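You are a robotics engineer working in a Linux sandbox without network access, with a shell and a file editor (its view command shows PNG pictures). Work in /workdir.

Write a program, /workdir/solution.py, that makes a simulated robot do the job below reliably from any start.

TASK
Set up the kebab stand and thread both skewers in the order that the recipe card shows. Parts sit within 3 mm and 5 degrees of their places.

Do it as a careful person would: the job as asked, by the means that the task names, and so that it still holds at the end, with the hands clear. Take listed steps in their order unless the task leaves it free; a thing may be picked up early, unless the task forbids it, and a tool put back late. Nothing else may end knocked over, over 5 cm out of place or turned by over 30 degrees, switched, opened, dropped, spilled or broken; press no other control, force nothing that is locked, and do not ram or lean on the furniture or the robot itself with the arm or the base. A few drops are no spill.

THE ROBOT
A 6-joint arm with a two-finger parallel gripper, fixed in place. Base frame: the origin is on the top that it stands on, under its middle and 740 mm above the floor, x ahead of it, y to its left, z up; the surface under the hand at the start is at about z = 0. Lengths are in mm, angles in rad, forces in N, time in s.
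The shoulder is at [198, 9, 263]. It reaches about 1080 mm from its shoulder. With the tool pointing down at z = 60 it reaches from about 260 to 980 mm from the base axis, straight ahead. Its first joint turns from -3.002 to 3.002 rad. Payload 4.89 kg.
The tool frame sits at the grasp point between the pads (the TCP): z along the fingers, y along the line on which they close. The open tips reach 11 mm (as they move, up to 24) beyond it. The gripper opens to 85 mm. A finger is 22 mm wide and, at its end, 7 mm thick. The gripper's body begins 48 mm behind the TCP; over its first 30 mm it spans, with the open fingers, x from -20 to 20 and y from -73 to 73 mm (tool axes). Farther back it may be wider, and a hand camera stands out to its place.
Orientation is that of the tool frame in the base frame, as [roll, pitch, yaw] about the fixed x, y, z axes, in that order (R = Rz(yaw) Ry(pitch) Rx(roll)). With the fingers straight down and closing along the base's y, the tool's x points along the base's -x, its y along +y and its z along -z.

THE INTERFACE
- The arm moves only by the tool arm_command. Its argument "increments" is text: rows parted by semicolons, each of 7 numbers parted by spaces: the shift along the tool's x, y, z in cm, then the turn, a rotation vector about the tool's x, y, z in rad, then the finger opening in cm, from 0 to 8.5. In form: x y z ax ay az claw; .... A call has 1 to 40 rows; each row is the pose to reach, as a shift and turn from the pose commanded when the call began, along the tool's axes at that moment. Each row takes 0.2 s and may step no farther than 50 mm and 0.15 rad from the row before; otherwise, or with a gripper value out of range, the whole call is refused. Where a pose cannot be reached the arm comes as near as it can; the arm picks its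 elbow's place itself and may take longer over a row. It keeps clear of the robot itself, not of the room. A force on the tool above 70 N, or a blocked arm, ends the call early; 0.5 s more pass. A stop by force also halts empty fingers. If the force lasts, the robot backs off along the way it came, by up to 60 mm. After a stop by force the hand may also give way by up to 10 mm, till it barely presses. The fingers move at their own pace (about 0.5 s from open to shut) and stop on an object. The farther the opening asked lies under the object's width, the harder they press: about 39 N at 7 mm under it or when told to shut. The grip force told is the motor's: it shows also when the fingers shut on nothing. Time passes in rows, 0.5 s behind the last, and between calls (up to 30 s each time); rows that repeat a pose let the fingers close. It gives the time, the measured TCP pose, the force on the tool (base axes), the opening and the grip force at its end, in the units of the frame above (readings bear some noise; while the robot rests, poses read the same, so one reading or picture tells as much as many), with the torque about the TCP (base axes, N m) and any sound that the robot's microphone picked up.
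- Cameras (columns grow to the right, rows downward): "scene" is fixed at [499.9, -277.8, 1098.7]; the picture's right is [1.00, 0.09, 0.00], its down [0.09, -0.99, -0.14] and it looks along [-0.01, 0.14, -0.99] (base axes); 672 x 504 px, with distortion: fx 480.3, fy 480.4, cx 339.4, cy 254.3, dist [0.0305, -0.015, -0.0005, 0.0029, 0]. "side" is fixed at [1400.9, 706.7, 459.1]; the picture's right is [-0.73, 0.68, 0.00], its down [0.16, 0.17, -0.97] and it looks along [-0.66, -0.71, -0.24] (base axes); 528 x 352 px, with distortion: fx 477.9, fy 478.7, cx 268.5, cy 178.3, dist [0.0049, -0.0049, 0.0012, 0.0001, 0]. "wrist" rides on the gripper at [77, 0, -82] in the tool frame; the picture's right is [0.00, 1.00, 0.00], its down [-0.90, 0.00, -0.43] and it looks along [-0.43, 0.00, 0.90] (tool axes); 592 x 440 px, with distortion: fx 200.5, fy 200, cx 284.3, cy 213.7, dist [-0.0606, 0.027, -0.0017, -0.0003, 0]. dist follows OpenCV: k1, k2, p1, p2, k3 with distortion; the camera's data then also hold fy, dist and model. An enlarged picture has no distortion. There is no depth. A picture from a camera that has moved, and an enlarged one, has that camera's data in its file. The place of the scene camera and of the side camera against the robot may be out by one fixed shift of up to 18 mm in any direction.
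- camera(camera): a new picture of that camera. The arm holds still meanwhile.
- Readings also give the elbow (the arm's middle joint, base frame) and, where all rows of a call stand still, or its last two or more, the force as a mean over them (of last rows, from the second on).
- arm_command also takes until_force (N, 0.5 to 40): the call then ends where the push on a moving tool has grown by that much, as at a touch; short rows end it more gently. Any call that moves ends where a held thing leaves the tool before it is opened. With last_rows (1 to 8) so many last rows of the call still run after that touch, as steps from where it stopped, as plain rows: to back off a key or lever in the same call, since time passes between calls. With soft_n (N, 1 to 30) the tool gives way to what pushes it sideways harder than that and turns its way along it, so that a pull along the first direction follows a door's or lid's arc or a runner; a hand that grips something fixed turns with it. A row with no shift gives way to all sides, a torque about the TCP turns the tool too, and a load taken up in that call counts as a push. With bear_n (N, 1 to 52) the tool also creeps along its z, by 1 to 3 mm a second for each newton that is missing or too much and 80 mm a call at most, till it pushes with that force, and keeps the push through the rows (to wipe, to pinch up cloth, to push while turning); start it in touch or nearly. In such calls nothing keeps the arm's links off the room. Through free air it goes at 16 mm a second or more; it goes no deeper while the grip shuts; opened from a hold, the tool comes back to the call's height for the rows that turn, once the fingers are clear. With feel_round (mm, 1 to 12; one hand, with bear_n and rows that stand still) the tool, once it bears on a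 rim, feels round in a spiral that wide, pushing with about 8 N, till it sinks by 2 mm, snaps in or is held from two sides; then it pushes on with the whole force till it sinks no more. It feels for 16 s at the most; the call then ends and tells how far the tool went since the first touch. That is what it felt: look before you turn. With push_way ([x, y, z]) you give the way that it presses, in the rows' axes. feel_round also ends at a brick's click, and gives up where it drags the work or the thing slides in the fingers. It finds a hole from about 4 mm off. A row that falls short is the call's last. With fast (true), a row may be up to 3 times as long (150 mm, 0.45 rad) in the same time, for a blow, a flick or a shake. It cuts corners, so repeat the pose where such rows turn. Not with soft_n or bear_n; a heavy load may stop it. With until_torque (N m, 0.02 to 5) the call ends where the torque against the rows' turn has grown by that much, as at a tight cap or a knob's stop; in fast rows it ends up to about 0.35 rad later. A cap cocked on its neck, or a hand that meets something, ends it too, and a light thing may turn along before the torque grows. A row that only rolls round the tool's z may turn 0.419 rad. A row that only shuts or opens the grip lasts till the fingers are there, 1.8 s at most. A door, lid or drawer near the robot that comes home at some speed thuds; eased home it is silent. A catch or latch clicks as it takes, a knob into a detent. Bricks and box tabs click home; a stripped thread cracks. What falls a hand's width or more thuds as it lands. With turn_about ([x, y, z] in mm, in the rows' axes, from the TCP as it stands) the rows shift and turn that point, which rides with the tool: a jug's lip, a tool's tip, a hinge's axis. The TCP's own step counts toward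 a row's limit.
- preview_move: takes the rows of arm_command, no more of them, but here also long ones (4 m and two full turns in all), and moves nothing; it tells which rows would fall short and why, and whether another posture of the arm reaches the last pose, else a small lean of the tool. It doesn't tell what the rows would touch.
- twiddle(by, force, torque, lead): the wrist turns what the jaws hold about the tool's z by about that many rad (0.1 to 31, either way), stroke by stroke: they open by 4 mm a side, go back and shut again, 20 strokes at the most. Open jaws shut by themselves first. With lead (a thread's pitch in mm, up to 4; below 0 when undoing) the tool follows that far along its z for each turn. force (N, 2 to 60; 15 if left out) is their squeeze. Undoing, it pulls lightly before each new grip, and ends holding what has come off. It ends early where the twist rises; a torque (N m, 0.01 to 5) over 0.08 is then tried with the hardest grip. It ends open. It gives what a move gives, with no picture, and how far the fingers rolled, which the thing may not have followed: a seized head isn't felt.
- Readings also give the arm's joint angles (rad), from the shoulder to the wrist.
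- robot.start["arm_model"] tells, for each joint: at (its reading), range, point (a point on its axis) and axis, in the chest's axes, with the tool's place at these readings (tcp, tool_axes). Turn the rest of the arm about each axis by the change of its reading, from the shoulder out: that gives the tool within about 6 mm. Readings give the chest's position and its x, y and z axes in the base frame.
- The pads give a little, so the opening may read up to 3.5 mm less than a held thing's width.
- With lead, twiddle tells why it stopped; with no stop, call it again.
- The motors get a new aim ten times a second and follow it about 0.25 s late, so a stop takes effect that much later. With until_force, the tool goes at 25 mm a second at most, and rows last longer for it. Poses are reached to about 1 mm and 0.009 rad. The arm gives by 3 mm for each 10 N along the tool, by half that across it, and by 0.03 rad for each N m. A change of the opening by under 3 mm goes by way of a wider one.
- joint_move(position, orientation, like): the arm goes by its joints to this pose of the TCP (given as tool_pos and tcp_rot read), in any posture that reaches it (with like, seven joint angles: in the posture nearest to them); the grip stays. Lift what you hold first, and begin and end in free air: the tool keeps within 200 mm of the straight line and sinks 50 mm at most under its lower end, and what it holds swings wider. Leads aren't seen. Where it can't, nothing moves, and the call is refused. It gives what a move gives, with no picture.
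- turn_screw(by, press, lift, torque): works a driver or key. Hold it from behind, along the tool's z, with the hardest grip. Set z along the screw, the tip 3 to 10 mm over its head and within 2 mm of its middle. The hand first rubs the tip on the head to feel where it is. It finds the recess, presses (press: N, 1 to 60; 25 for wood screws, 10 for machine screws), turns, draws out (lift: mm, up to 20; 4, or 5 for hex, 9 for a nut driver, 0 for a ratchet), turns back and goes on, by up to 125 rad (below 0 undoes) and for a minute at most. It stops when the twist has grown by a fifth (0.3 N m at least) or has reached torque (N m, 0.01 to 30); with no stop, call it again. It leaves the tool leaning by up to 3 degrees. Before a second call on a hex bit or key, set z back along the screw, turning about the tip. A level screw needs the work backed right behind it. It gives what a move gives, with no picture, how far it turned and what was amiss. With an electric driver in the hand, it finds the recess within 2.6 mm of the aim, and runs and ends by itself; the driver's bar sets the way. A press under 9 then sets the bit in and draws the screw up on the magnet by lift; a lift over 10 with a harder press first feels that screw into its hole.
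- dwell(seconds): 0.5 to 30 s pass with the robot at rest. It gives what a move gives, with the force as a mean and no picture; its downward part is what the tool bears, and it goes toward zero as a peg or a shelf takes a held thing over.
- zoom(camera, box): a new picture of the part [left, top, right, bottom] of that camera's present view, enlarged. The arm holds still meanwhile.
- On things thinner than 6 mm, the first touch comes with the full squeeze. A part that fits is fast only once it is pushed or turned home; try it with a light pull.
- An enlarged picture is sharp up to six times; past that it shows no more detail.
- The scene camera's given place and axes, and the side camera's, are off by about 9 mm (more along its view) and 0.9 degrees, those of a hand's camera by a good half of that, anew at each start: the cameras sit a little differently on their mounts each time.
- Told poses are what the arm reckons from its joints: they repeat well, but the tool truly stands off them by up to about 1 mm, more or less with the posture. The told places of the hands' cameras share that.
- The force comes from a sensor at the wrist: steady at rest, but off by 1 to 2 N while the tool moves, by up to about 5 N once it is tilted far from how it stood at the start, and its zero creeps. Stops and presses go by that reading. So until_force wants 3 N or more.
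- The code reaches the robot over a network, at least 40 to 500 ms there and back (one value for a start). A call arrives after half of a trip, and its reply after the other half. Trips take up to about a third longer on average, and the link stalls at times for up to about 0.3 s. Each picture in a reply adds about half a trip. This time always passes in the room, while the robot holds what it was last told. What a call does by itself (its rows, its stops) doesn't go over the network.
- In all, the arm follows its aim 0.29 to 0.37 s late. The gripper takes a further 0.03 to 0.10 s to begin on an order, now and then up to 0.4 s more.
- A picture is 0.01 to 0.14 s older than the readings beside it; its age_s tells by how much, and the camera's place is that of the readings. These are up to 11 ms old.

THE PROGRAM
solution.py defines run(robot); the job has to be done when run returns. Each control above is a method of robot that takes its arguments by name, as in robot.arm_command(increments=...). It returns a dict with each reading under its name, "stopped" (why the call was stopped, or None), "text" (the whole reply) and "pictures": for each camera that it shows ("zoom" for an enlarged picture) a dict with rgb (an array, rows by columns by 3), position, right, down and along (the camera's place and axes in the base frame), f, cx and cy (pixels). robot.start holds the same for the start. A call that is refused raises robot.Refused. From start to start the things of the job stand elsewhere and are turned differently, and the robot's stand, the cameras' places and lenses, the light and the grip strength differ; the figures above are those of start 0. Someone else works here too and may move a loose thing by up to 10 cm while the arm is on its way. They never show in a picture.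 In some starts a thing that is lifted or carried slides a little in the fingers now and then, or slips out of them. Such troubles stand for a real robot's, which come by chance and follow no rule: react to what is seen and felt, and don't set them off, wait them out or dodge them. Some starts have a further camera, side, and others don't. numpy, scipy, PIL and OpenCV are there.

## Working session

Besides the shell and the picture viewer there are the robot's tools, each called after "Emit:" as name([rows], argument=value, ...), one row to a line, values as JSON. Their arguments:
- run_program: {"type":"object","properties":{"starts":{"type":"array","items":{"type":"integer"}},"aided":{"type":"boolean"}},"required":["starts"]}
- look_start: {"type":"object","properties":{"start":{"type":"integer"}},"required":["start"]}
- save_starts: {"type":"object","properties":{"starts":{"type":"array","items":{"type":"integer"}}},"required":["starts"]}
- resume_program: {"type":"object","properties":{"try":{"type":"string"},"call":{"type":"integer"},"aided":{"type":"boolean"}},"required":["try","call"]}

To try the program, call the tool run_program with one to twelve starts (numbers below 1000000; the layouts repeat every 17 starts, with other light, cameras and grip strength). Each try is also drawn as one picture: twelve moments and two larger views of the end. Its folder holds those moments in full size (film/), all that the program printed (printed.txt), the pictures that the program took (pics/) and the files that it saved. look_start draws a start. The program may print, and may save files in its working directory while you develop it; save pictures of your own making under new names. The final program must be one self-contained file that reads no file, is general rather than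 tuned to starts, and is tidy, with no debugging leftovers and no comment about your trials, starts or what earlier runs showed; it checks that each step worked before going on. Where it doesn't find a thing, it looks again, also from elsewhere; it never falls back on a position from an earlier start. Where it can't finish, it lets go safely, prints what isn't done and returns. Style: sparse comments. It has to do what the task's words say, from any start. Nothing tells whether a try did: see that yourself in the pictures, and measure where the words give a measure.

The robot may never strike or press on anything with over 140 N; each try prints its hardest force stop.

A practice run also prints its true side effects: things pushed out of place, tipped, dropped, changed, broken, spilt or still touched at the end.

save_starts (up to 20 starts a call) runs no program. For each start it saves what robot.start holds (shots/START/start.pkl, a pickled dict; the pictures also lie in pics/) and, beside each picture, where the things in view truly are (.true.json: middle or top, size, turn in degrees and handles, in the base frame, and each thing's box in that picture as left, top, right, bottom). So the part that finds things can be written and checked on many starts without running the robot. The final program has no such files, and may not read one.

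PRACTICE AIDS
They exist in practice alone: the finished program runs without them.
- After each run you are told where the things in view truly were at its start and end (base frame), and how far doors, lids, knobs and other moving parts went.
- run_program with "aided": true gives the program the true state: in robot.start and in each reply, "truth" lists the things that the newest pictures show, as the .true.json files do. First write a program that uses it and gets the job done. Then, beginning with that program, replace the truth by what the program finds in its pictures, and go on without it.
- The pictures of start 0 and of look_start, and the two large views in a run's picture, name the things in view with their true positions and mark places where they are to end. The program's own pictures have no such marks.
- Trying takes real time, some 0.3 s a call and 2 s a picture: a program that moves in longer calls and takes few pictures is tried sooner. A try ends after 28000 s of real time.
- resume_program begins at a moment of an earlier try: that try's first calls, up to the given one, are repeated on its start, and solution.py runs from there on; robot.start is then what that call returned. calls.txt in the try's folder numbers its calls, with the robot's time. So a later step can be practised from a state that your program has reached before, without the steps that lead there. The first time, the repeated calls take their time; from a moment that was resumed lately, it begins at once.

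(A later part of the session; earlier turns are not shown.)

```bash
cd /workdir; cat src/a_geom.py src/b_things.py src/c_arm.py
```

```text
"""Sets up the kebab stand and threads both skewers in the order of the recipe card.

Lengths are in mm. A pose is a 4 x 4 matrix in the base frame.
"""
import collections
import itertools
import re

import cv2
import numpy as np
from scipy import ndimage
from scipy.optimize import linear_sum_assignment
from scipy.spatial import Delaunay
from scipy.spatial.transform import Rotation

UP = np.array([0.0, 0.0, 1.0])
DEG = np.pi / 180


class Trouble(Exception):
    """A step did not work."""


class NoWay(Trouble):
    """The arm cannot get where it should."""


# ---------------------------------------------------------------- geometry

def unit(v):
    return v / np.maximum(np.linalg.norm(v, axis=-1, keepdims=True), 1e-9)


def shift(x=0.0, y=0.0, z=0.0):
    pose = np.eye(4)
    pose[:3, 3] = x, y, z
    return pose


def turn(x=0.0, y=0.0, z=0.0):
    pose = np.eye(4)
    pose[:3, :3] = Rotation.from_rotvec([x, y, z]).as_matrix()
    return pose


def nudge(step):
    return shift(*step[:3]) @ turn(*step[3:])


def step_between(a, b):
    """The shift and the rotation vector from pose a to pose b, in a's axes."""
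    d = np.linalg.inv(a) @ b
    return np.r_[d[:3, 3], Rotation.from_matrix(d[:3, :3]).as_rotvec()]


def apart(a, b):
    step = step_between(a, b)
    return np.linalg.norm(step[:3]), np.linalg.norm(step[3:])


def close(a, b, mm, rad=np.pi):
    far, turned = apart(a, b)
    return far < mm and turned <= rad


def line(a, b, mm=8.0, rad=0.05):
    step = step_between(a, b)
    count = int(max(np.linalg.norm(step[:3]) / mm, np.linalg.norm(step[3:]) / rad)) + 1
    return np.array([a @ nudge(step * k / count) for k in range(1, count + 1)])


def apply(pose, points):
    return np.asarray(points, float) @ np.swapaxes(pose[..., :3, :3], -1, -2) + pose[..., None, :3, 3]


def along_axis(centre, axis):
    """A pose whose z is the axis and whose y is level."""
    axis = unit(np.asarray(axis, float))
    y = unit(np.cross(UP, axis)) if abs(axis[2]) < 0.99999 else np.array([0.0, 1.0, 0.0])
    pose = shift(*centre)
    pose[:3, :3] = np.column_stack([np.cross(y, axis), y, axis])
    return pose


def levelled(pose, z=0.0):
    return shift(*pose[:2, 3], z) @ turn(z=np.arctan2(pose[1, 0], pose[0, 0]))


def lean(pose):
    return np.arccos(np.clip(pose[2, 2], -1, 1))


def ring(radius, z, count=40, x=0.0, y=0.0):
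    a = np.arange(count) * 2 * np.pi / count
    return np.column_stack([x + radius * np.cos(a), y + radius * np.sin(a), np.full(count, float(z))])


def grid(xs, ys, zs):
    return np.array(list(itertools.product(xs, ys, zs)), float)


class Solid:
    """A box or a drum with rounded edges; with two sides of no length it is a rod."""

    def __init__(self, pose, half, radius=0.0, drum=False):
        self.inverse, self.half, self.radius, self.drum = np.linalg.inv(pose), np.array(half, float), radius, drum
        self.top = pose[2, 3] + np.abs(pose[2, :3]) @ self.half + radius

    def distance(self, points):
        local = np.abs(points @ self.inverse[:3, :3].T + self.inverse[:3, 3])
        if self.drum:
            local[..., 0], local[..., 1] = np.hypot(local[..., 0], local[..., 1]), 0
        over = local - self.half
        outside = np.maximum(over, 0)
        return np.sqrt(np.einsum('...i,...i', outside, outside)) + np.minimum(over.max(-1), 0) - self.radius

    def hides(self, points, eye):
        start, end = apply(self.inverse, points), apply(self.inverse, [eye])
        half = self.half + self.radius
        crossings = (np.array([[-half], [half]]) - start) / (end - start + 1e-9)
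        return np.maximum(crossings.min(0).max(1), 0.01) < np.minimum(crossings.max(0).min(1), 1)


def rod_distance(points, a, b):
    d = b - a
    t = np.clip(((points - a) * d).sum(-1) / (d * d).sum(-1), 0, 1)
    return np.linalg.norm(points - a - t[..., None] * d, axis=-1)


# ---------------------------------------------------------------- the robot's shape

DOWN = turn(np.pi)
PLATE = Solid(shift(6, -42, 83), (136, 170, 17))
MAST = [Solid(shift(-89, -171, 430), (0, 0, 330), 42), Solid(shift(-89, -171, 885), (0, 0, 45), 105)]
MAST_SWING = -2.4
COLUMN = [Solid(shift(60, 0, 200), (0, 0, 75), 76), Solid(shift(0, 0, -40), (0, 0, 60), 115)]


def finger_reach(width):
    """How far the fingertips reach beyond the TCP at this opening."""
    return np.sqrt(57.15 ** 2 - (width / 2 - 5.1) ** 2) - 32.7


def hand_balls(width):
    """The hand as balls (x, y, z, radius) in the tool frame."""
    tip, gap = finger_reach(width), width / 2
    finger = [(x, gap + y, tip, 0) for x in (-11, 0, 11) for y in (0, 7)]
    finger += [(x, gap + 4.5, tip - z, 4.5) for x in (-6.5, 0, 6.5) for z in (6, 13)]
    finger += [(x, gap + 7, tip - z, 7) for x in (-4.5, 4.5) for z in (21, 32)]
    finger += [(0, gap + 17, tip - 50, 17), (0, gap / 2 + 35, tip - 75, 21), (0, 52, tip - 100, 22), (0, 20, -70, 22)]
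    finger = np.array(finger, float)
    body = [(0, 0, -69, 21), (0, 0, -105, 42), (0, 0, -140, 44), (-45, 0, -83, 24), (-45, 0, -103, 24),
            (82, 0, -90, 25), (55, 0, -106, 13)]
    return np.vstack([finger, finger * [1, -1, 1, 1], body])


def hand_solids(pose, width):
    """The parts of the hand that hide things from its camera."""
    tip, gap = finger_reach(width), width / 2
    solids = [Solid(pose @ shift(0, 0, -85), (22, 75, 38))]
    for side in (1, -1):
        solids += [Solid(pose @ shift(0, side * (gap + 4), tip - 19), (11.5, 4.5, 19.5)),
                   Solid(pose @ shift(0, side * (gap + 11), tip - 32), (9, 5, 22)),
                   Solid(pose @ shift(0, side * (gap + 24), tip - 70), (18, 24, 25))]
    return solids


class Kinematics:
    """The arm in its elbow-up posture, solved in closed form."""

    def __init__(self, start):
        model = start['arm_model']
        real = [i for i, axis in enumerate(model['axis']) if any(axis)]
        point, axis, limit = (np.array(model[key], float)[real] for key in ('point', 'axis', 'range'))
        self.shoulder = np.array(start['chest position']) + point[0]
        self.upper, self.fore = (np.linalg.norm(np.cross(point[i + 1] - point[i], axis[1])) for i in (1, 2))
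        self.offset = (point[4] - point[0]) @ axis[1]
        self.wrist = (point[4] - point[5]) @ axis[4]
        self.hand = (np.array(model['tcp']) - point[4]) @ axis[5]
        self.low = np.maximum(limit[:, 0] + 0.04, [-9, -1.0, 0.25, -9, 0.3, -9])
        self.high = np.minimum(limit[:, 1] - 0.04, [9, 9, 2.72, 9, np.pi - 0.3, 9])

    @staticmethod
    def _plane(swing):
        out = np.column_stack([np.cos(swing), np.sin(swing), 0 * swing])
        return out, np.cross(UP, out)

    def joints(self, poses):
        """Joint angles for each pose; not numbers where it is out of reach."""
        poses = np.reshape(poses, (-1, 4, 4))
        x, z = poses[:, :3, 0], poses[:, :3, 2]
        centre = poses[:, :3, 3] - self.hand * z - self.shoulder
        with np.errstate(invalid='ignore'):
            swing = np.arctan2(centre[:, 1], centre[:, 0]) - np.arcsin(self.offset / np.hypot(*centre[:, :2].T))
            swing = (swing + np.pi) % (2 * np.pi) - np.pi
            out, side = self._plane(swing)
            link = unit(np.cross(z, side))
            end = centre - self.wrist * link
            far, high = (end * out).sum(1), end[:, 2]
            bend = np.arccos((far ** 2 + high ** 2 - self.upper ** 2 - self.fore ** 2) / (2 * self.upper * self.fore))
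            lift = np.arctan2(far, high) - np.arctan2(self.fore * np.sin(bend), self.upper + self.fore * np.cos(bend))
            return np.column_stack([swing, lift, bend, lift + bend - np.arctan2(-link[:, 2], (link * out).sum(1)),
                                    np.arccos((z * side).sum(1)),
                                    np.arctan2(-(x * np.cross(z, link)).sum(1), -(x * link).sum(1))])

    def forward(self, q):
        """The tool's poses, and the elbow, the forearm's end and the axes out, side and link."""
        out, side = self._plane(q[:, 0])
        sin, cos = (lambda a: np.sin(a)[:, None]), (lambda a: np.cos(a)[:, None])
        elbow = self.shoulder + self.upper * (sin(q[:, 1]) * out + cos(q[:, 1]) * UP)
        end = elbow + self.fore * (sin(q[:, 1] + q[:, 2]) * out + cos(q[:, 1] + q[:, 2]) * UP)
        pitch = q[:, 1] + q[:, 2] - q[:, 3]
        link = cos(pitch) * out - sin(pitch) * UP
        z = np.cross(side, link) * sin(q[:, 4]) + side * cos(q[:, 4])
        x = -link * cos(q[:, 5]) - np.cross(z, link) * sin(q[:, 5])
        poses = np.tile(np.eye(4), (len(q), 1, 1))
        poses[:, :3] = np.stack([x, np.cross(z, x), z, end + self.offset * side + self.wrist * link + self.hand * z], -1)
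        return poses, (elbow, end, out, side, link)

    def arm_balls(self, q):
        """The tool's poses, and balls that cover the links; the wrist's come last."""
        poses, (elbow, end, _, side, link) = self.forward(q)
        corner = end + self.offset * side
        balls = [(self.shoulder + t * (elbow - self.shoulder) + 138 * side, 56) for t in (0.25, 0.4, 0.55, 0.7, 0.85)]
        balls += [(elbow + t * side, 66) for t in (-5, 50, 105, 155)]
        balls += [(elbow + t * (end - elbow) + 7 * side, 44) for t in np.linspace(0.15, 0.9, 9)]
        balls += [(end + t * side, 48) for t in (-25, 20, 75)]
        balls += [(corner + t * link, 48) for t in (-25, 30, self.wrist)]
        balls += [(corner + self.wrist * link + t * poses[:, :3, 2], 46) for t in (-25, 35, 70)]
        return poses, np.stack([c for c, _ in balls], 1), np.array([r for _, r in balls], float)

    def self_gap(self, q, arm, hand):
        """The least distance between parts of the robot; arm and hand are (centres, radii)."""
        _, (elbow, end, out, side, link) = self.forward(q)
        centres, radii = np.concatenate([arm[0], hand[0]], 1), np.r_[arm[1], hand[1]]
        gaps = [solid.distance(centres) - radii for solid in MAST + [PLATE]]
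        centres, radii = centres[:, len(arm[1]) - 9:], radii[len(arm[1]) - 9:]
        gaps += [solid.distance(centres) - radii for solid in COLUMN]
        elbow, end, side = elbow[:, None], end[:, None], side[:, None]
        gaps.append(rod_distance(centres, self.shoulder - 5 * side, self.shoulder + 160 * side) - radii - 80)
        gaps.append(rod_distance(centres, self.shoulder + 138 * side, elbow + 138 * side) - radii - 58)
        gaps.append(rod_distance(hand[0], elbow + 7 * side, end + 7 * side) - hand[1] - 45)
        gap = np.min([g.min(1) for g in gaps], 0)
        ahead = ((end[:, 0] + self.wrist * link - self.shoulder) * out).sum(1)
        inside = np.all((q > self.low) & (q < self.high), 1) & (ahead > 60)
        return np.where(inside, gap, -100.0)


# ---------------------------------------------------------------- the things

# Width, height and radius of the edges.
FOODS = {'potato': (39, 28, 12), 'shallot': (35, 24, 6), 'zucchini': (40, 20, 1), 'tomato': (32, 27, 12)}
SOCKETS, SOCKET_TOP, STAND_TOP, HOLDER_TOP, BOARD_TOP = (-50, 50), 36.0, 12.0, 26.0, 10.0
FOOT, DISC, TIP = 21.0, 3.0, 122.0
CARD_FACE = shift(0, -3, 10.5) @ turn(59 * DEG)
FLAT = ('stand', 'trough', 'holder', 'board')

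# A piece of food has its origin in its middle, a skewer under its disc, the card under its front edge
# and any other thing under its middle. The last solid of the card is the wall behind it.
SOLIDS = {
    'stand': [(shift(z=6), (100, 50, 6), 0)] + [(shift(x, 0, 24), (10, 10, 12), 0, True) for x in SOCKETS],
    'trough': [(shift(z=2), (90, 29, 2), 0)] + [(shift(x, 0, 8.5), (2, 29, 8.5), 0) for x in (-88, 88)]
              + [(shift(0, y, 8.5), (90, 2, 8.5), 0) for y in (-27, 27)],
    'holder': [(shift(z=13), (75, 25, 13), 0)],
    'board': [(shift(z=5), (140, 85, 5), 0)],
    'skewer': [(shift(z=(TIP - FOOT) / 2), (0, 0, (TIP + FOOT) / 2 - 3), 3), (shift(z=1.5), (13, 13, 1.5), 0, True)],
    'card': [(CARD_FACE @ shift(0, 149, -3), (212, 151, 6), 0), (CARD_FACE @ shift(0, 130, -80), (175, 130, 80), 0),
             (shift(0, 695, 0), (3000, 500, 3000), 0)],
    **{kind: [(np.eye(4), np.array([width, width, height]) / 2 - edge, edge, True)] for kind, (width, height, edge) in FOODS.items()},
}
BALLS = {
    'trough': [(*p, 8.5) for p in grid(np.linspace(-84, 84, 9), (-23, 0, 23), (8.5,))],
    'skewer': [(0, 0, z, 4) for z in np.linspace(4 - FOOT, TIP - 4, 12)] + [(0, 0, 2, 13)],
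    **{kind: [(0, 0, 0, size[0] / 2)] for kind, size in FOODS.items()},
}
LYING = {'trough': np.eye(4), 'skewer': shift(-50, 0, 13) @ turn(y=95.5 * DEG),
         **{kind: shift(z=size[1] / 2) for kind, size in FOODS.items()}}


class Thing:
    """The doubt tells by how much the pose may be off; the seat is where it sits on the stand, once it does."""

    def __init__(self, kind, pose, doubt=0.0, fallen=False):
        self.kind, self.pose, self.doubt, self.fallen, self.seat = kind, pose, doubt, fallen, None

    @property
    def place(self):
        return self.pose[:3, 3]

    def solids(self):
        return [Solid(self.pose @ pose, *shape) for pose, *shape in SOLIDS[self.kind]]


# ---------------------------------------------------------------- moving

LEVER = np.array([750.0, 750.0, 600.0, 350.0, 300.0, 120.0])
MARGIN, CRUISE = 20.0, 30.0


class Arm:
    """Moves the robot along paths that keep clear of itself and of the known things."""

    def __init__(self, robot, things):
        self.robot, self.things, self.kin = robot, things, Kinematics(robot.start)
        self.random = np.random.default_rng(0)
        self.opening, self.load, self.hold = 85.0, None, None
        self.barred, self.shunned, self.offset = [], [], np.zeros(3)
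        self._read(robot.start)

    def _read(self, reply):
        self.pose = shift(*reply['tool_pos'] + self.offset)
        self.pose[:3, :3] = Rotation.from_euler('xyz', reply['tcp_rot']).as_matrix()
        self.q = np.delete(reply['joint angles'], 2)
        self.width, self.squeeze = reply['gripper_width'], reply['grip_force']
        if self.load:
            self.load.pose = self.pose @ self.hold

    def solids(self):
        _, centres, radii = self.kin.arm_balls(self.q[None])
        links = [Solid(shift(*centre), (0, 0, 0), 0.8 * radius) for centre, radius in zip(centres[0], radii)]
        return hand_solids(self.pose, self.width) + links + MAST + COLUMN + [PLATE]

    def gauge(self, opening, load=None, skip=(), floor=0.0):
        """A function of joint angles: the gaps to the robot itself and to the room."""
        balls = hand_balls(opening)
        if load:
            extra = np.array(BALLS[load[0]], float)
            balls = np.vstack([balls, np.column_stack([apply(load[1], extra[:, :3]), extra[:, 3]])])
        solids = [solid for thing in self.things if thing is not self.load and thing not in skip
                  for solid in thing.solids()]

        def gaps(q):
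            valid = np.isfinite(q).all(1)
            q = np.nan_to_num(q)
            poses, centres, radii = self.kin.arm_balls(q)
            hand = apply(poses, balls[:, :3])
            own = self.kin.self_gap(q, (centres, radii), (hand, balls[:, 3]))
            for bar in self.barred:
                own = np.minimum(own, np.linalg.norm((q - bar) * LEVER, axis=1) - 40)
            centres, radii = np.concatenate([centres, hand], 1), np.r_[radii, balls[:, 3]]
            low = centres[..., 2] - radii
            room, radii = low - floor, np.broadcast_to(radii, low.shape)
            for solid in solids:
                near = low < solid.top + 50
                room[near] = np.minimum(room[near], solid.distance(centres[near]) - radii[near])
            return np.where(valid, own, -100), room.min(1)
        return gaps

    def _transit_gap(self):
        gaps = self.gauge(self.width, self.load and (self.load.kind, self.hold), floor=CRUISE)

        def gap(q):
            own, room = gaps(q)
            return np.minimum(own + MARGIN - 4, room)
        return gap

    @staticmethod
    def _between(a, b, mm=14.0):
        return np.linspace(a, b, int(np.linalg.norm((b - a) * LEVER) / mm) + 2)

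    def route(self, goal, effort):
        """Joint angles from here to the goal, as the corners of a free path."""
        ends = np.vstack([self.q, self.kin.joints(goal)])
        gap = self._transit_gap()
        at_ends = gap(ends)
        if at_ends[1] < -CRUISE:
            raise NoWay('the arm cannot get there')

        def advance(a, b):
            """The farthest free point from a toward b, and whether it is b."""
            q = self._between(a, b)
            away = np.linalg.norm((q[:, None] - ends) * LEVER, axis=2)
            bad = np.flatnonzero(gap(q) < np.minimum(MARGIN, (at_ends - 2 + 0.08 * away).min(1)))
            return (b, True) if not len(bad) else (q[max(bad[0] - 2, 0)], False)

        def raised(pose, level):
            return self.kin.joints(shift(z=max(level - pose[2, 3], 0)) @ pose)[0]

        paths = ([ends[0], raised(self.pose, level), raised(goal, level), ends[1]] for level in (0, 130, 210, 280, 380))
        path = next((p for p in paths if np.isfinite(p).all() and all(advance(a, b)[1] for a, b in zip(p, p[1:]))), None)
        if path is None:
            path = self._grow(ends, advance, effort)
        for _ in range(15 * (len(path) > 4) * len(path)):
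            i, j = sorted(self.random.choice(len(path) - 1, 2))
            a, b = (path[k] + self.random.random() * (path[k + 1] - path[k]) for k in (i, j))
            if i < j and advance(a, b)[1]:
                path = path[:i + 1] + [a, b] + path[j + 1:]
        return path

    def _grow(self, ends, advance, effort):
        """Grows a random tree from either end until the two meet."""
        trees = [([end], [0]) for end in ends]
        low, high = np.maximum(self.kin.low, -3.0), np.minimum(self.kin.high, 3.5)
        low[0], high[0] = max(low[0], ends[:, 0].min() - 0.6), min(high[0], ends[:, 0].max() + 0.6)
        for step in range(effort):
            aim = self.random.uniform(low, high)
            if self.random.random() < 0.6:
                aim = np.where(self.random.random(6) < 0.5, aim, ends[self.random.integers(2)])
            for k in (step % 2, 1 - step % 2):
                nodes, parents = trees[k]
                far = np.linalg.norm((np.array(nodes) - aim) * LEVER, axis=1)
                i, meeting = int(far.argmin()), k != step % 2
                if not meeting:
                    aim = nodes[i] + (aim - nodes[i]) * min(1.0, 350 / max(far[i], 1))
                aim, whole = advance(nodes[i], aim)
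                if np.array_equal(aim, nodes[i]) and not whole:
                    break
                nodes.append(aim)
                parents.append(i)
                if meeting and whole:
                    halves = []
                    for nodes, parents in trees:
                        chain = [len(nodes) - 1]
                        while chain[-1]:
                            chain.append(parents[chain[-1]])
                        halves.append([nodes[i] for i in chain])
                    return halves[0][::-1] + halves[1][1:]
        raise NoWay('no free path')

    def _rows(self, poses):
        rows = [np.r_[step_between(self.pose, pose) * [0.1, 0.1, 0.1, 1, 1, 1], self.opening / 10] for pose in poses]
        return '; '.join(' '.join(f'{value:.4f}' for value in row) for row in rows)

    def _allowed(self, poses):
        """Asks the controller where the path passes close to the robot itself."""
        q = self.kin.joints(poses)
        if self.gauge(self.width)(q)[0].min() > 25:
            return True
        short = re.search(r'fall short\D*(\d+)', self.robot.preview_move(increments=self._rows(poses))['text'])
        if short:
            self.barred.append(np.nan_to_num(q[int(short.group(1)) - 1]))
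        return not short

    def _send(self, poses, **guard):
        """Runs the rows; tells whether a force ended them."""
        reply = self.robot.arm_command(increments=self._rows(poses), **guard)
        self._read(reply)
        if self.load and reply['stopped'] and 'left' in reply['stopped']:
            if not self.holding():
                raise Trouble('it slipped from the fingers')
            return self._send(poses[int(np.argmin([apart(self.pose, pose)[0] for pose in poses])):], **guard)
        return bool(reply['stopped'])

    def travel(self, goal, effort=4000):
        for _ in range(6):
            path = self.route(goal, effort)
            q = np.vstack([self._between(a, b, 3.0) for a, b in zip(path, path[1:])])
            poses = self.kin.forward(q)[0]
            pace = np.clip(1.2 * self._transit_gap()(q), 14, 42)
            time = np.max([np.linalg.norm(np.diff(poses[:, :3, 3], axis=0), axis=1) / pace[1:],
                           np.linalg.norm(np.diff(poses[:, :3, :3], axis=0), axis=(1, 2)) / 0.17,
                           np.abs(np.diff(q, axis=0)).max(1) / 0.16], 0).cumsum()
            rows = poses[1:][np.searchsorted(time, np.linspace(0, time[-1], int(time[-1]) + 2)[1:])]
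            rows[-1] = goal
            for part in np.array_split(rows, (len(rows) - 1) // 24 + 1):
                if not self._allowed(part):
                    break
                if self._send(part):
                    raise Trouble('the arm met something on its way')
                if apart(self.pose, part[-1])[0] > 10:
                    break
            else:
                return
        raise NoWay('the arm cannot get there')

    def slide(self, goal, mm=20.0, force=None):
        """Goes straight; tells whether it touched something on the way."""
        rows = line(self.pose, goal, max(mm, apart(self.pose, goal)[0] / 38), 0.1)
        if not self._allowed(rows):
            raise NoWay('the arm would meet itself')
        return self._send(rows, **({'until_force': force} if force else {}))

    def feel_round(self, mm):
        """Presses down in a small spiral until the held thing finds its way in."""
        self._send([self.pose] * 4, bear_n=8, feel_round=mm, push_way=list(-self.pose[2, :3]))

    def grip(self, opening):
        self.opening = float(np.clip(opening, 0, 85))
        self._send([self.pose] * 2)

    def pinch(self, width, force):
        """Shuts the fingers little by little until they press with this force."""
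        for opening in np.arange(width - 4.5, width - 11, -1.5):
            self.grip(opening)
            if self.squeeze >= force:
                return

    @property
    def filled(self):
        return self.squeeze > 1 and self.width > 2

    def holding(self):
        self._read(self.robot.dwell(seconds=1.0))
        return self.filled
```

```bash
cd /workdir; cat src/d_grips.py src/e_view.py src/f_fit.py
```

```text
# ---------------------------------------------------------------- choosing a grip

HOVER, REGRIP = 70.0, 25.0
WIDTH = {'trough': 58.0, 'skewer': 5.0, **{kind: float(size[0]) for kind, size in FOODS.items()}}
Stance = collections.namedtuple('Stance', 'cost pose opening')


def holds(kind):
    """The ways to hold a thing, the best first: (cost, the thing's pose in the tool frame)."""
    if kind == 'trough':
        ways = [(abs(tilt) / 15 + abs(x) / 12, (x, 0, 4 + 11 * np.sin(abs(tilt) * DEG)), tilt, finger_reach(57))
                for tilt in (0, 12, -12, 24, -24, 36, -36, 48, -48) for x in (0, 20, -20, 40, -40)]
    elif kind == 'skewer':
        ways = [(abs(tilt) / 15 + 2 * (tilt > 10) + (depth > 12) + (z > 90), (0, 0, z), tilt, depth)
                for tilt in (0, 10, -12, -24, -36, -48, -60, -72, -84) for z, depth in ((80, 8), (98, 8), (80, 20))]
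        ways += [(depth / 2 + z / 50 + 3 * (tilt > 0), (0, 0, z), tilt, depth) for depth in (17, 19.5, 21, 22)
                 for z, tilt in ((38, -62), (48, -72), (58, -80), (68, -86), (25, 65), (35, 78), (48, 90),
                                 (22, -90), (22, 90), (22, -110), (22, 110), (22, -125), (22, 125))]
    else:
        ways = [(abs(tilt) / 12 + (depth - 12) / 5, (0, 0, min(abs(tilt), 60) / 14), tilt, depth)
                for tilt in (0, 15, -15, 30, 45, 60, 75, 90) for depth in (12, 15, 18)]
    ways = [(cost, np.linalg.inv(shift(*at) @ DOWN @ turn(y=tilt * DEG) @ shift(z=-depth)))
            for cost, at, tilt, depth in ways]
    return sorted(ways, key=lambda way: way[0])


def stance(arm, kind, place, hold, rise, next_to=None):
    """The best tool pose that holds a thing at this place and can rise from it.

    With next_to, the joint angles at the thing's goal, the thing is yet to be taken there.
    """
    taking, near = next_to is not None, arm.q if next_to is None else next_to
    spins = np.arange(0, 360, 180 if kind == 'trough' else 10) * DEG
    poses = np.array([place @ turn(z=spin) for spin in spins]) @ np.linalg.inv(hold)
    q = arm.kin.joints(np.array([shift(z=z) @ poses for z in np.linspace(0, rise, 5)]))
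    flat = [thing for thing in arm.things if thing.kind in FLAT]
    itself = [thing for thing in arm.things if thing.kind == kind and close(thing.pose, place, 5)]

    def least(opening, **options):
        return [gap.reshape(5, -1).min(0) for gap in arm.gauge(opening, **options)(q)]

    def way(other):
        return np.linalg.norm((q[-len(spins):] - other) * LEVER, axis=1)

    travel = (way(near) + way(arm.q) * taking) / 400 + 8 * sum(way(shunned) < 150 for shunned in arm.shunned)
    travel += 8 * ((q[-len(spins):, 0] < MAST_SWING) != (near[0] < MAST_SWING))
    best, shut = Stance(np.inf, None, None), least(WIDTH[kind], skip=itself)[1]
    for extra, surcharge in ((24, 0), (14, 1), (8, 4)) if taking else ((12, 0),):
        opening = WIDTH[kind] + extra
        own, room = least(opening, skip=flat, floor=-50)
        cost = travel + surcharge + np.maximum(min(14, extra / 2) - room, 0) / 2.5 + np.maximum(22 - own, 0) / 8
        if taking:
            cost += np.maximum(18 - least(opening, skip=flat + itself, floor=-50)[1], 0) / 6
        free = (own > 0) & (room > 2.5) & (np.minimum(shut, least(opening, skip=itself)[1]) > 1.2)
        k = int(np.where(free, cost, np.inf).argmin())
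        if free[k] and cost[k] < best.cost:
            best = Stance(cost[k], poses[k], opening)
    return best


def choose_grip(arm, thing, goal, rise):
    """The stance for taking a thing that suits its goal as well, or else one that merely gets it."""
    best = Stance(np.inf, None, None)
    flips = [np.eye(4)] + [turn(np.pi)] * int(thing.kind in FOODS and lean(thing.pose) > 60 * DEG)
    least = (np.linalg.norm(goal[:3, 3] - thing.place) + np.linalg.norm(arm.pose[:3, 3] - thing.place)) / 500
    for suiting, (cost, hold) in itertools.product((True, False), holds(thing.kind)):
        if cost + least + 1 + REGRIP * (not suiting) > best.cost:
            continue
        there = stance(arm, thing.kind, goal, hold, rise) if suiting else Stance(REGRIP, arm.pose, None)
        for flip in flips * int(there.cost < np.inf):
            here = stance(arm, thing.kind, thing.pose @ flip, hold, HOVER, arm.kin.joints(there.pose)[0])
            if cost + here.cost + there.cost < best.cost:
                best = here._replace(cost=cost + here.cost + there.cost)
    return best


# ---------------------------------------------------------------- pictures

def camera_pose(picture):
    pose = shift(*picture['position'])
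    axes = np.column_stack([picture['right'], picture['down'], picture['along']])
    pose[:3, :3] = Rotation.from_matrix(axes).as_matrix()
    return pose


def sample(image, pixels):
    flat = pixels.reshape(-1, 2).astype(np.float32)
    flat = np.resize(flat, (len(flat) // 1000 + 1, 1000, 2))
    values = cv2.remap(image, flat, None, cv2.INTER_LINEAR, borderMode=cv2.BORDER_REPLICATE)
    return values.reshape(-1, *image.shape[2:])[:pixels.size // 2].reshape(*pixels.shape[:-1], *image.shape[2:])


class View:
    """A picture without distortion, as log green, log red/green and log blue/green."""

    def __init__(self, picture, correction, in_the_way):
        rgb = np.asarray(picture['rgb'], np.float32)
        self.f, self.centre = picture['f'], np.array([picture['cx'], picture['cy']])
        self.size = np.array(rgb.shape[1::-1])
        self.covered = np.ones(rgb.shape[:2], np.float32)
        if 'dist' in picture:
            lens = np.array([[self.f, 0, picture['cx']], [0, picture['fy'], picture['cy']], [0, 0, 1]])
            ideal = np.array([[self.f, 0, picture['cx']], [0, self.f, picture['cy']], [0, 0, 1]])
            maps = cv2.initUndistortRectifyMap(lens, np.array(picture['dist'], float), None, ideal,
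                                               rgb.shape[1::-1], cv2.CV_32FC1)
            rgb = cv2.remap(rgb, *maps, cv2.INTER_LINEAR, borderMode=cv2.BORDER_REPLICATE)
            self.covered = cv2.remap(self.covered, *maps, cv2.INTER_NEAREST)
        self.covered[[0, 1, -2, -1]] = self.covered[:, [0, 1, -2, -1]] = 0
        red, green, blue = np.log(cv2.GaussianBlur(rgb, (0, 0), 0.8) + 6).transpose(2, 0, 1)
        self.colour = np.dstack([green, red - green, blue - green])
        self.told = camera_pose(picture)
        self.pose = self.told @ correction
        self.in_the_way = in_the_way

    def project(self, points, pose=None):
        pose = self.pose if pose is None else pose
        local = (np.asarray(points, float) - pose[:3, 3]) @ pose[:3, :3]
        return self.centre + self.f * local[..., :2] / np.maximum(local[..., 2:], 1.0)

    def shows(self, points, solids=()):
        shown = sample(self.covered, self.project(points)) > 0.99
        for solid in [*self.in_the_way, *solids]:
            shown &= ~solid.hides(points, self.pose[:3, 3])
        return shown


# ---------------------------------------------------------------- measuring by edges

def block(x, y, low, high, radius):
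    ball = radius * unit(grid(*[(-1, -0.4, 0.4, 1)] * 3))
    corners = grid((radius - x, x - radius), (radius - y, y - radius), (low + radius, high - radius))
    return (corners[:, None] + ball).reshape(-1, 3)


def rod(start, end, samples):
    return Outline(np.vstack([ring(*start), ring(*end)]), samples)


def food_outline(profile, bore, face):
    top = profile[-1][1]
    parts = [Outline(np.vstack([ring(r, side * z) for r, z in profile for side in (1, -1)]), 60)]
    parts += [Outline(ring(bore, side * top), 24, side, True) for side in (1, -1)]
    return parts + [Outline(ring(face, side * top), 48, side) for side in (1, -1) if face]


# The hull of some points. It may be the rim of a dark hole, and may show only while the thing's upper or
# lower face is turned at least so far toward the camera.
Outline = collections.namedtuple('Outline', 'points samples face hole least', defaults=(0, False, 0.2))
THROUGH = np.cos(14 * DEG)
OUTLINES = {
    'stand': [Outline(block(100.2, 50.2, 0, STAND_TOP, 4), 150)] + [Outline(ring(4.2, SOCKET_TOP, x=x), 16, 1, True) for x in SOCKETS],
    'trough': [Outline(block(90, 29, 0, 17, 0.5), 80)] + [Outline(ring(11, 3.5, x=x), 40) for x in SOCKETS]
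              + [Outline(grid((wall - 90, 90 - wall), (wall - 29, 29 - wall), (17,)), 60) for wall in (0, 3)],
    'holder': [Outline(block(75, 25, 0, HOLDER_TOP, 4), 100)],
    'board': [Outline(block(140, 85, 0, BOARD_TOP, 3), 100)],
    'card': [Outline(apply(CARD_FACE, grid((-210, 210), (0, 297), (0,))), 150)],
    'skewer': [rod((13, 0), (13, DISC), 48), rod((2.5, 5), (2.5, TIP - 12), 48), rod((2.4, TIP - 12), (0.3, TIP), 12),
               rod((3.3, -FOOT), (3.3, 0), 24)._replace(face=-1, least=-0.6)],
    'potato': food_outline([(19.7, 0), (19, 4), (16.7, 8), (12.6, 11.5), (8, 13.5), (4, 14)], 3.9, 0),
    'shallot': food_outline([(17.6, 0), (17, 4), (15.5, 8), (12.2, 12)], 4.15, 12.2),
    'zucchini': food_outline([(20, 0), (20, 8), (19, 10)], 4.15, 18.7),
    'tomato': food_outline([(15.75, 0), (15, 4), (12.8, 8), (8.8, 11.6), (4.5, 13.3)], 3.6, 0),
}


def outline(view, kind, pose, others):
    """The points of a thing's outlines that the view shows, their normals in the picture, and which ring a hole."""
    eye = apply(np.linalg.inv(pose), [view.pose[:3, 3]])[0]
    points, normals, holes = [], [], []
    for cloud, count, face, hole, least in OUTLINES[kind]:
        facing = face * unit(eye - cloud.mean(0))[2]
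        if face and facing < least:
            continue
        pixels = view.project(apply(pose, cloud))
        loop = cv2.convexHull(pixels.astype(np.float32), returnPoints=False)[:, 0]
        loop = np.r_[loop, loop[0]]
        sides = np.diff(pixels[loop], axis=0)
        way = np.r_[0, np.linalg.norm(sides, axis=1).cumsum()]
        stops = (np.arange(count) + 0.5) * way[-1] / count
        points.append(np.column_stack([np.interp(stops, way, values) for values in cloud[loop].T]))
        normals.append(unit(sides[np.searchsorted(way, stops) - 1][:, ::-1] * [1, -1]))
        holes += [hole and (facing < THROUGH or kind not in FOODS)] * count
    shown = view.shows(apply(pose, np.vstack(points)), others)
    return np.vstack(points)[shown], np.vstack(normals)[shown], np.array(holes)[shown]


def edges(view, pixels, normals, holes, reach):
    """The strongest edges along each normal: their offsets in pixels, and strengths from 0 to 1."""
    steps = np.arange(-int(reach) - 3, int(reach) + 4)
    along = pixels[:, None] + steps[:, None] * normals[:, None]
    across = np.array([-2, 0, 2])[:, None, None, None] * (normals[:, None, ::-1] * [1, -1])
    change = ndimage.gaussian_filter1d(sample(view.colour, along + across).mean(0), 0.9, axis=1, order=1)
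    size = np.linalg.norm(change * [1, 2.5, 2.5], axis=2) * ((change @ [1, 0.7, 0] > 0) | ~holes[:, None])
    before, here, after = size[:, 1:-3], size[:, 2:-2], size[:, 3:-1]
    offsets = steps[2:-2] + 0.5 * np.clip((after - before) / np.maximum(2 * here - before - after, 1e-6), -1, 1)
    peaks = here * ((here >= before) & (here > after))
    best = np.argsort(-peaks, axis=1)[:, :6]
    peaks = np.take_along_axis(peaks, best, 1) ** 2
    return np.take_along_axis(offsets, best, 1), peaks / (peaks + 0.04 ** 2) * (peaks / (peaks[:, :1] + 1e-9)) ** 0.15


def slopes(view, pose, points, normals):
    """How far each point moves along its normal with a step of the thing, and of the camera."""
    relative = np.linalg.inv(view.pose) @ pose
    local = apply(relative, points)
    push = np.column_stack([normals, -(normals * local[:, :2]).sum(1) / local[:, 2]]) * view.f / local[:, 2:]
    own = push @ relative[:3, :3]
    return np.hstack([own, np.cross(points, own)]), -np.hstack([push, np.cross(local, push)])


class Fit:
    """Lays a thing's outlines on the edges in a view, or in a list of views.

    The doubt tells how far the pose may be off, along and about the axes of the pivot. The score is the
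    share of the outlines that lies on edges.
    """

    def __init__(self, view, kind, pose, doubt, others=(), pivot=None):
        views = view if isinstance(view, list) else [view]
        self.view, self.pose, self.score, self.count = views[0], pose, 0.0, 0
        pivot = pose if pivot is None else pivot
        local, doubt, gone = np.linalg.inv(pivot) @ pose, np.array(doubt, float), np.zeros(6)
        guesses = np.random.default_rng(0).normal(size=(400, 6)) * (np.arange(400) > 0)[:, None]
        grain = max(0.6, 0.2 * self.view.f / np.linalg.norm(pose[:3, 3] - self.view.pose[:3, 3]))
        for spread in (1.0, 0.3, 0.1, 0.03):
            points, normals, holes = zip(*[outline(view, kind, self.pose, others) for view in views])
            if min(map(len, points)) < 16:
                self.score = 0.0
                return
            pixels = [view.project(apply(self.pose, p)) for view, p in zip(views, points)]
            slope = np.vstack([slopes(view, pivot, apply(local, p), n)[0] for view, p, n in zip(views, points, normals)]) * doubt
            reach = min(2.5 * spread * np.linalg.norm(slope, axis=1).mean(), 70) + 4 * grain
            offsets, strengths = np.hstack([edges(*seen, reach) for seen in zip(views, pixels, normals, holes)])
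            points, normals, pixels = map(np.vstack, (points, normals, pixels))

            def nearness(steps, slack):
                return strengths * np.exp(-0.5 * ((offsets - (steps @ slope.T)[..., None]) / slack) ** 2)

            tries = spread * guesses[:len(guesses) if spread > 0.2 else 1]
            step = tries[np.argmax(nearness(tries, reach / 7).max(2).mean(1) - 0.01 * ((tries + gone) ** 2).sum(1))]
            for slack in np.geomspace(max(reach / 7, 1.5 * grain), max(reach / 20, 1.5 * grain), 8):
                shares = nearness(step, slack)
                shares /= shares.sum(1, keepdims=True) + 0.15
                weighted = slope.T * 0.15 / grain ** 2
                step = np.linalg.solve(weighted * shares.sum(1) @ slope + np.eye(6),
                                       weighted @ (shares * offsets).sum(1) - gone)
            gone += step
            pivot = pivot @ nudge(step * doubt)
            self.pose = pivot @ local
            self.score, self.count = nearness(step, 2 * grain).max(1).mean(), len(points)
            self.points, self.normals, self.weights = points, normals, shares.sum(1)
            self.pixels = pixels + normals * ((shares * offsets).sum(1) / (self.weights + 1e-9))[:, None]

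    @property
    def evidence(self):
        return (self.score - 0.2) * self.count


def fit_about(view, kind, pose, doubt, others, pivot):
    """The best of several fits that begin a little apart."""
    moves = [pivot @ nudge(step) @ np.linalg.inv(pivot) for step in np.vstack([np.diag(doubt), -np.diag(doubt)])
             if np.abs(step * [1, 1, 1, 60, 60, 60]).max() > 1]
    fits = [Fit(view, kind, move @ pose, doubt, others, move @ pivot) for move in [np.eye(4), *moves]]
    return max(fits, key=lambda fit: fit.score + 0.03 * (fit is fits[0]))


def hollow(view, kind, poses):
    """How well the near mouth of a piece's bore shows, for each pose: it is dark unless seen right through."""
    facing = (unit(view.pose[:3, 3] - poses[:, :3, 3]) * poses[:, :3, 2]).sum(1)
    poses = np.where(facing[:, None, None] > 0, poses, poses @ turn(np.pi))
    rings = np.vstack([ring(r, FOODS[kind][1] / 2 - 0.5, 12) for r in (1.5, 2.8, 5.5, 6.5)])
    inner, outer = sample(view.colour, view.project(apply(poses, rings))).reshape(-1, 2, 2, 12, 3).mean(2).swapaxes(0, 1)
    darker, other_hue = (outer - inner) @ [1, 0.7, 0], np.linalg.norm((outer - inner)[..., 1:], axis=2) - 0.1
    contrast = np.where(np.abs(facing)[:, None] > THROUGH, np.maximum(darker, other_hue), darker)
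    return np.tanh(contrast / 0.2).mean(1) * np.clip(5 * np.abs(facing) - 1.5, 0, 1)


def fit_piece(view, kind, pose, doubt, others, pivot):
    """Fits a piece of food: near the given pose, unless another way of lying fits clearly better."""
    first = Fit(view, kind, pose, doubt, others, pivot)
    moved = shift(*(first.pose - pose)[:3, 3])

    def tilted(tilts, step):
        return np.array([moved @ pose @ turn(z=side) @ turn(tilt * DEG) for tilt in tilts
                         for side in np.arange(0, 2 * np.pi, step * DEG / np.sin(tilt * DEG))])

    fine = tilted(range(2, 91, 4), 4)
    starts = [fine[hollow(view, kind, fine).argmax()], *tilted((25, 50, 70, 85), 28)]
    fits = [first] + [Fit(view, kind, start, (2, min(doubt[1], 2), 4, 0.1, 0.1, 0.1), others, moved @ pivot)
                      for start in starts]
    merits = [fit.evidence + 18 * (fit is first) for fit in fits] + 25 * hollow(view, kind, np.array([fit.pose for fit in fits]))
    return fits[merits.argmax()]


def hand_eye(groups):
    """The correction of the camera's mount that suits all fits, the thing's pose, and the worst miss in pixels.

    The fits of a group share a posture of the arm, and with it the arm's own small error.
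    """
    doubt = np.array([(6, 6, 12, 0.012, 0.012, 0.012), (30, 30, 0.5, 0.001, 0.001, 0.3)]
                     + [(0.7, 0.7, 0.7, 0.0015, 0.0015, 0.0015)] * len(groups))
    gone, start = np.zeros(doubt.shape), levelled(groups[-1][0].pose)
    for slack in (20, 5, 2, 1, 1, 1):
        correction, common, *errors = map(nudge, gone * doubt)
        normal, pull, worst = np.eye(gone.size), -gone.ravel(), 0.0
        for k, group in enumerate(groups):
            pose = start @ common @ errors[k]
            for fit in group:
                fit.view.pose = fit.view.told @ correction
                miss = ((fit.pixels - fit.view.project(apply(pose, fit.points))) * fit.normals).sum(1)
                slope = np.zeros((len(miss), *doubt.shape))
                slope[:, 1], slope[:, 0] = slopes(fit.view, pose, fit.points, fit.normals)
                slope[:, 2 + k] = slope[:, 1]
                slope = (slope * doubt).reshape(len(miss), -1)
                weighted = slope.T * 0.2 * fit.weights / (1 + (miss / slack) ** 2)
                normal, pull = normal + weighted @ slope, pull + weighted @ miss
                worst = max(worst, np.average(np.abs(miss), weights=fit.weights))
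        gone = gone + np.linalg.solve(normal, pull).reshape(gone.shape)
    return correction, pose, worst
```

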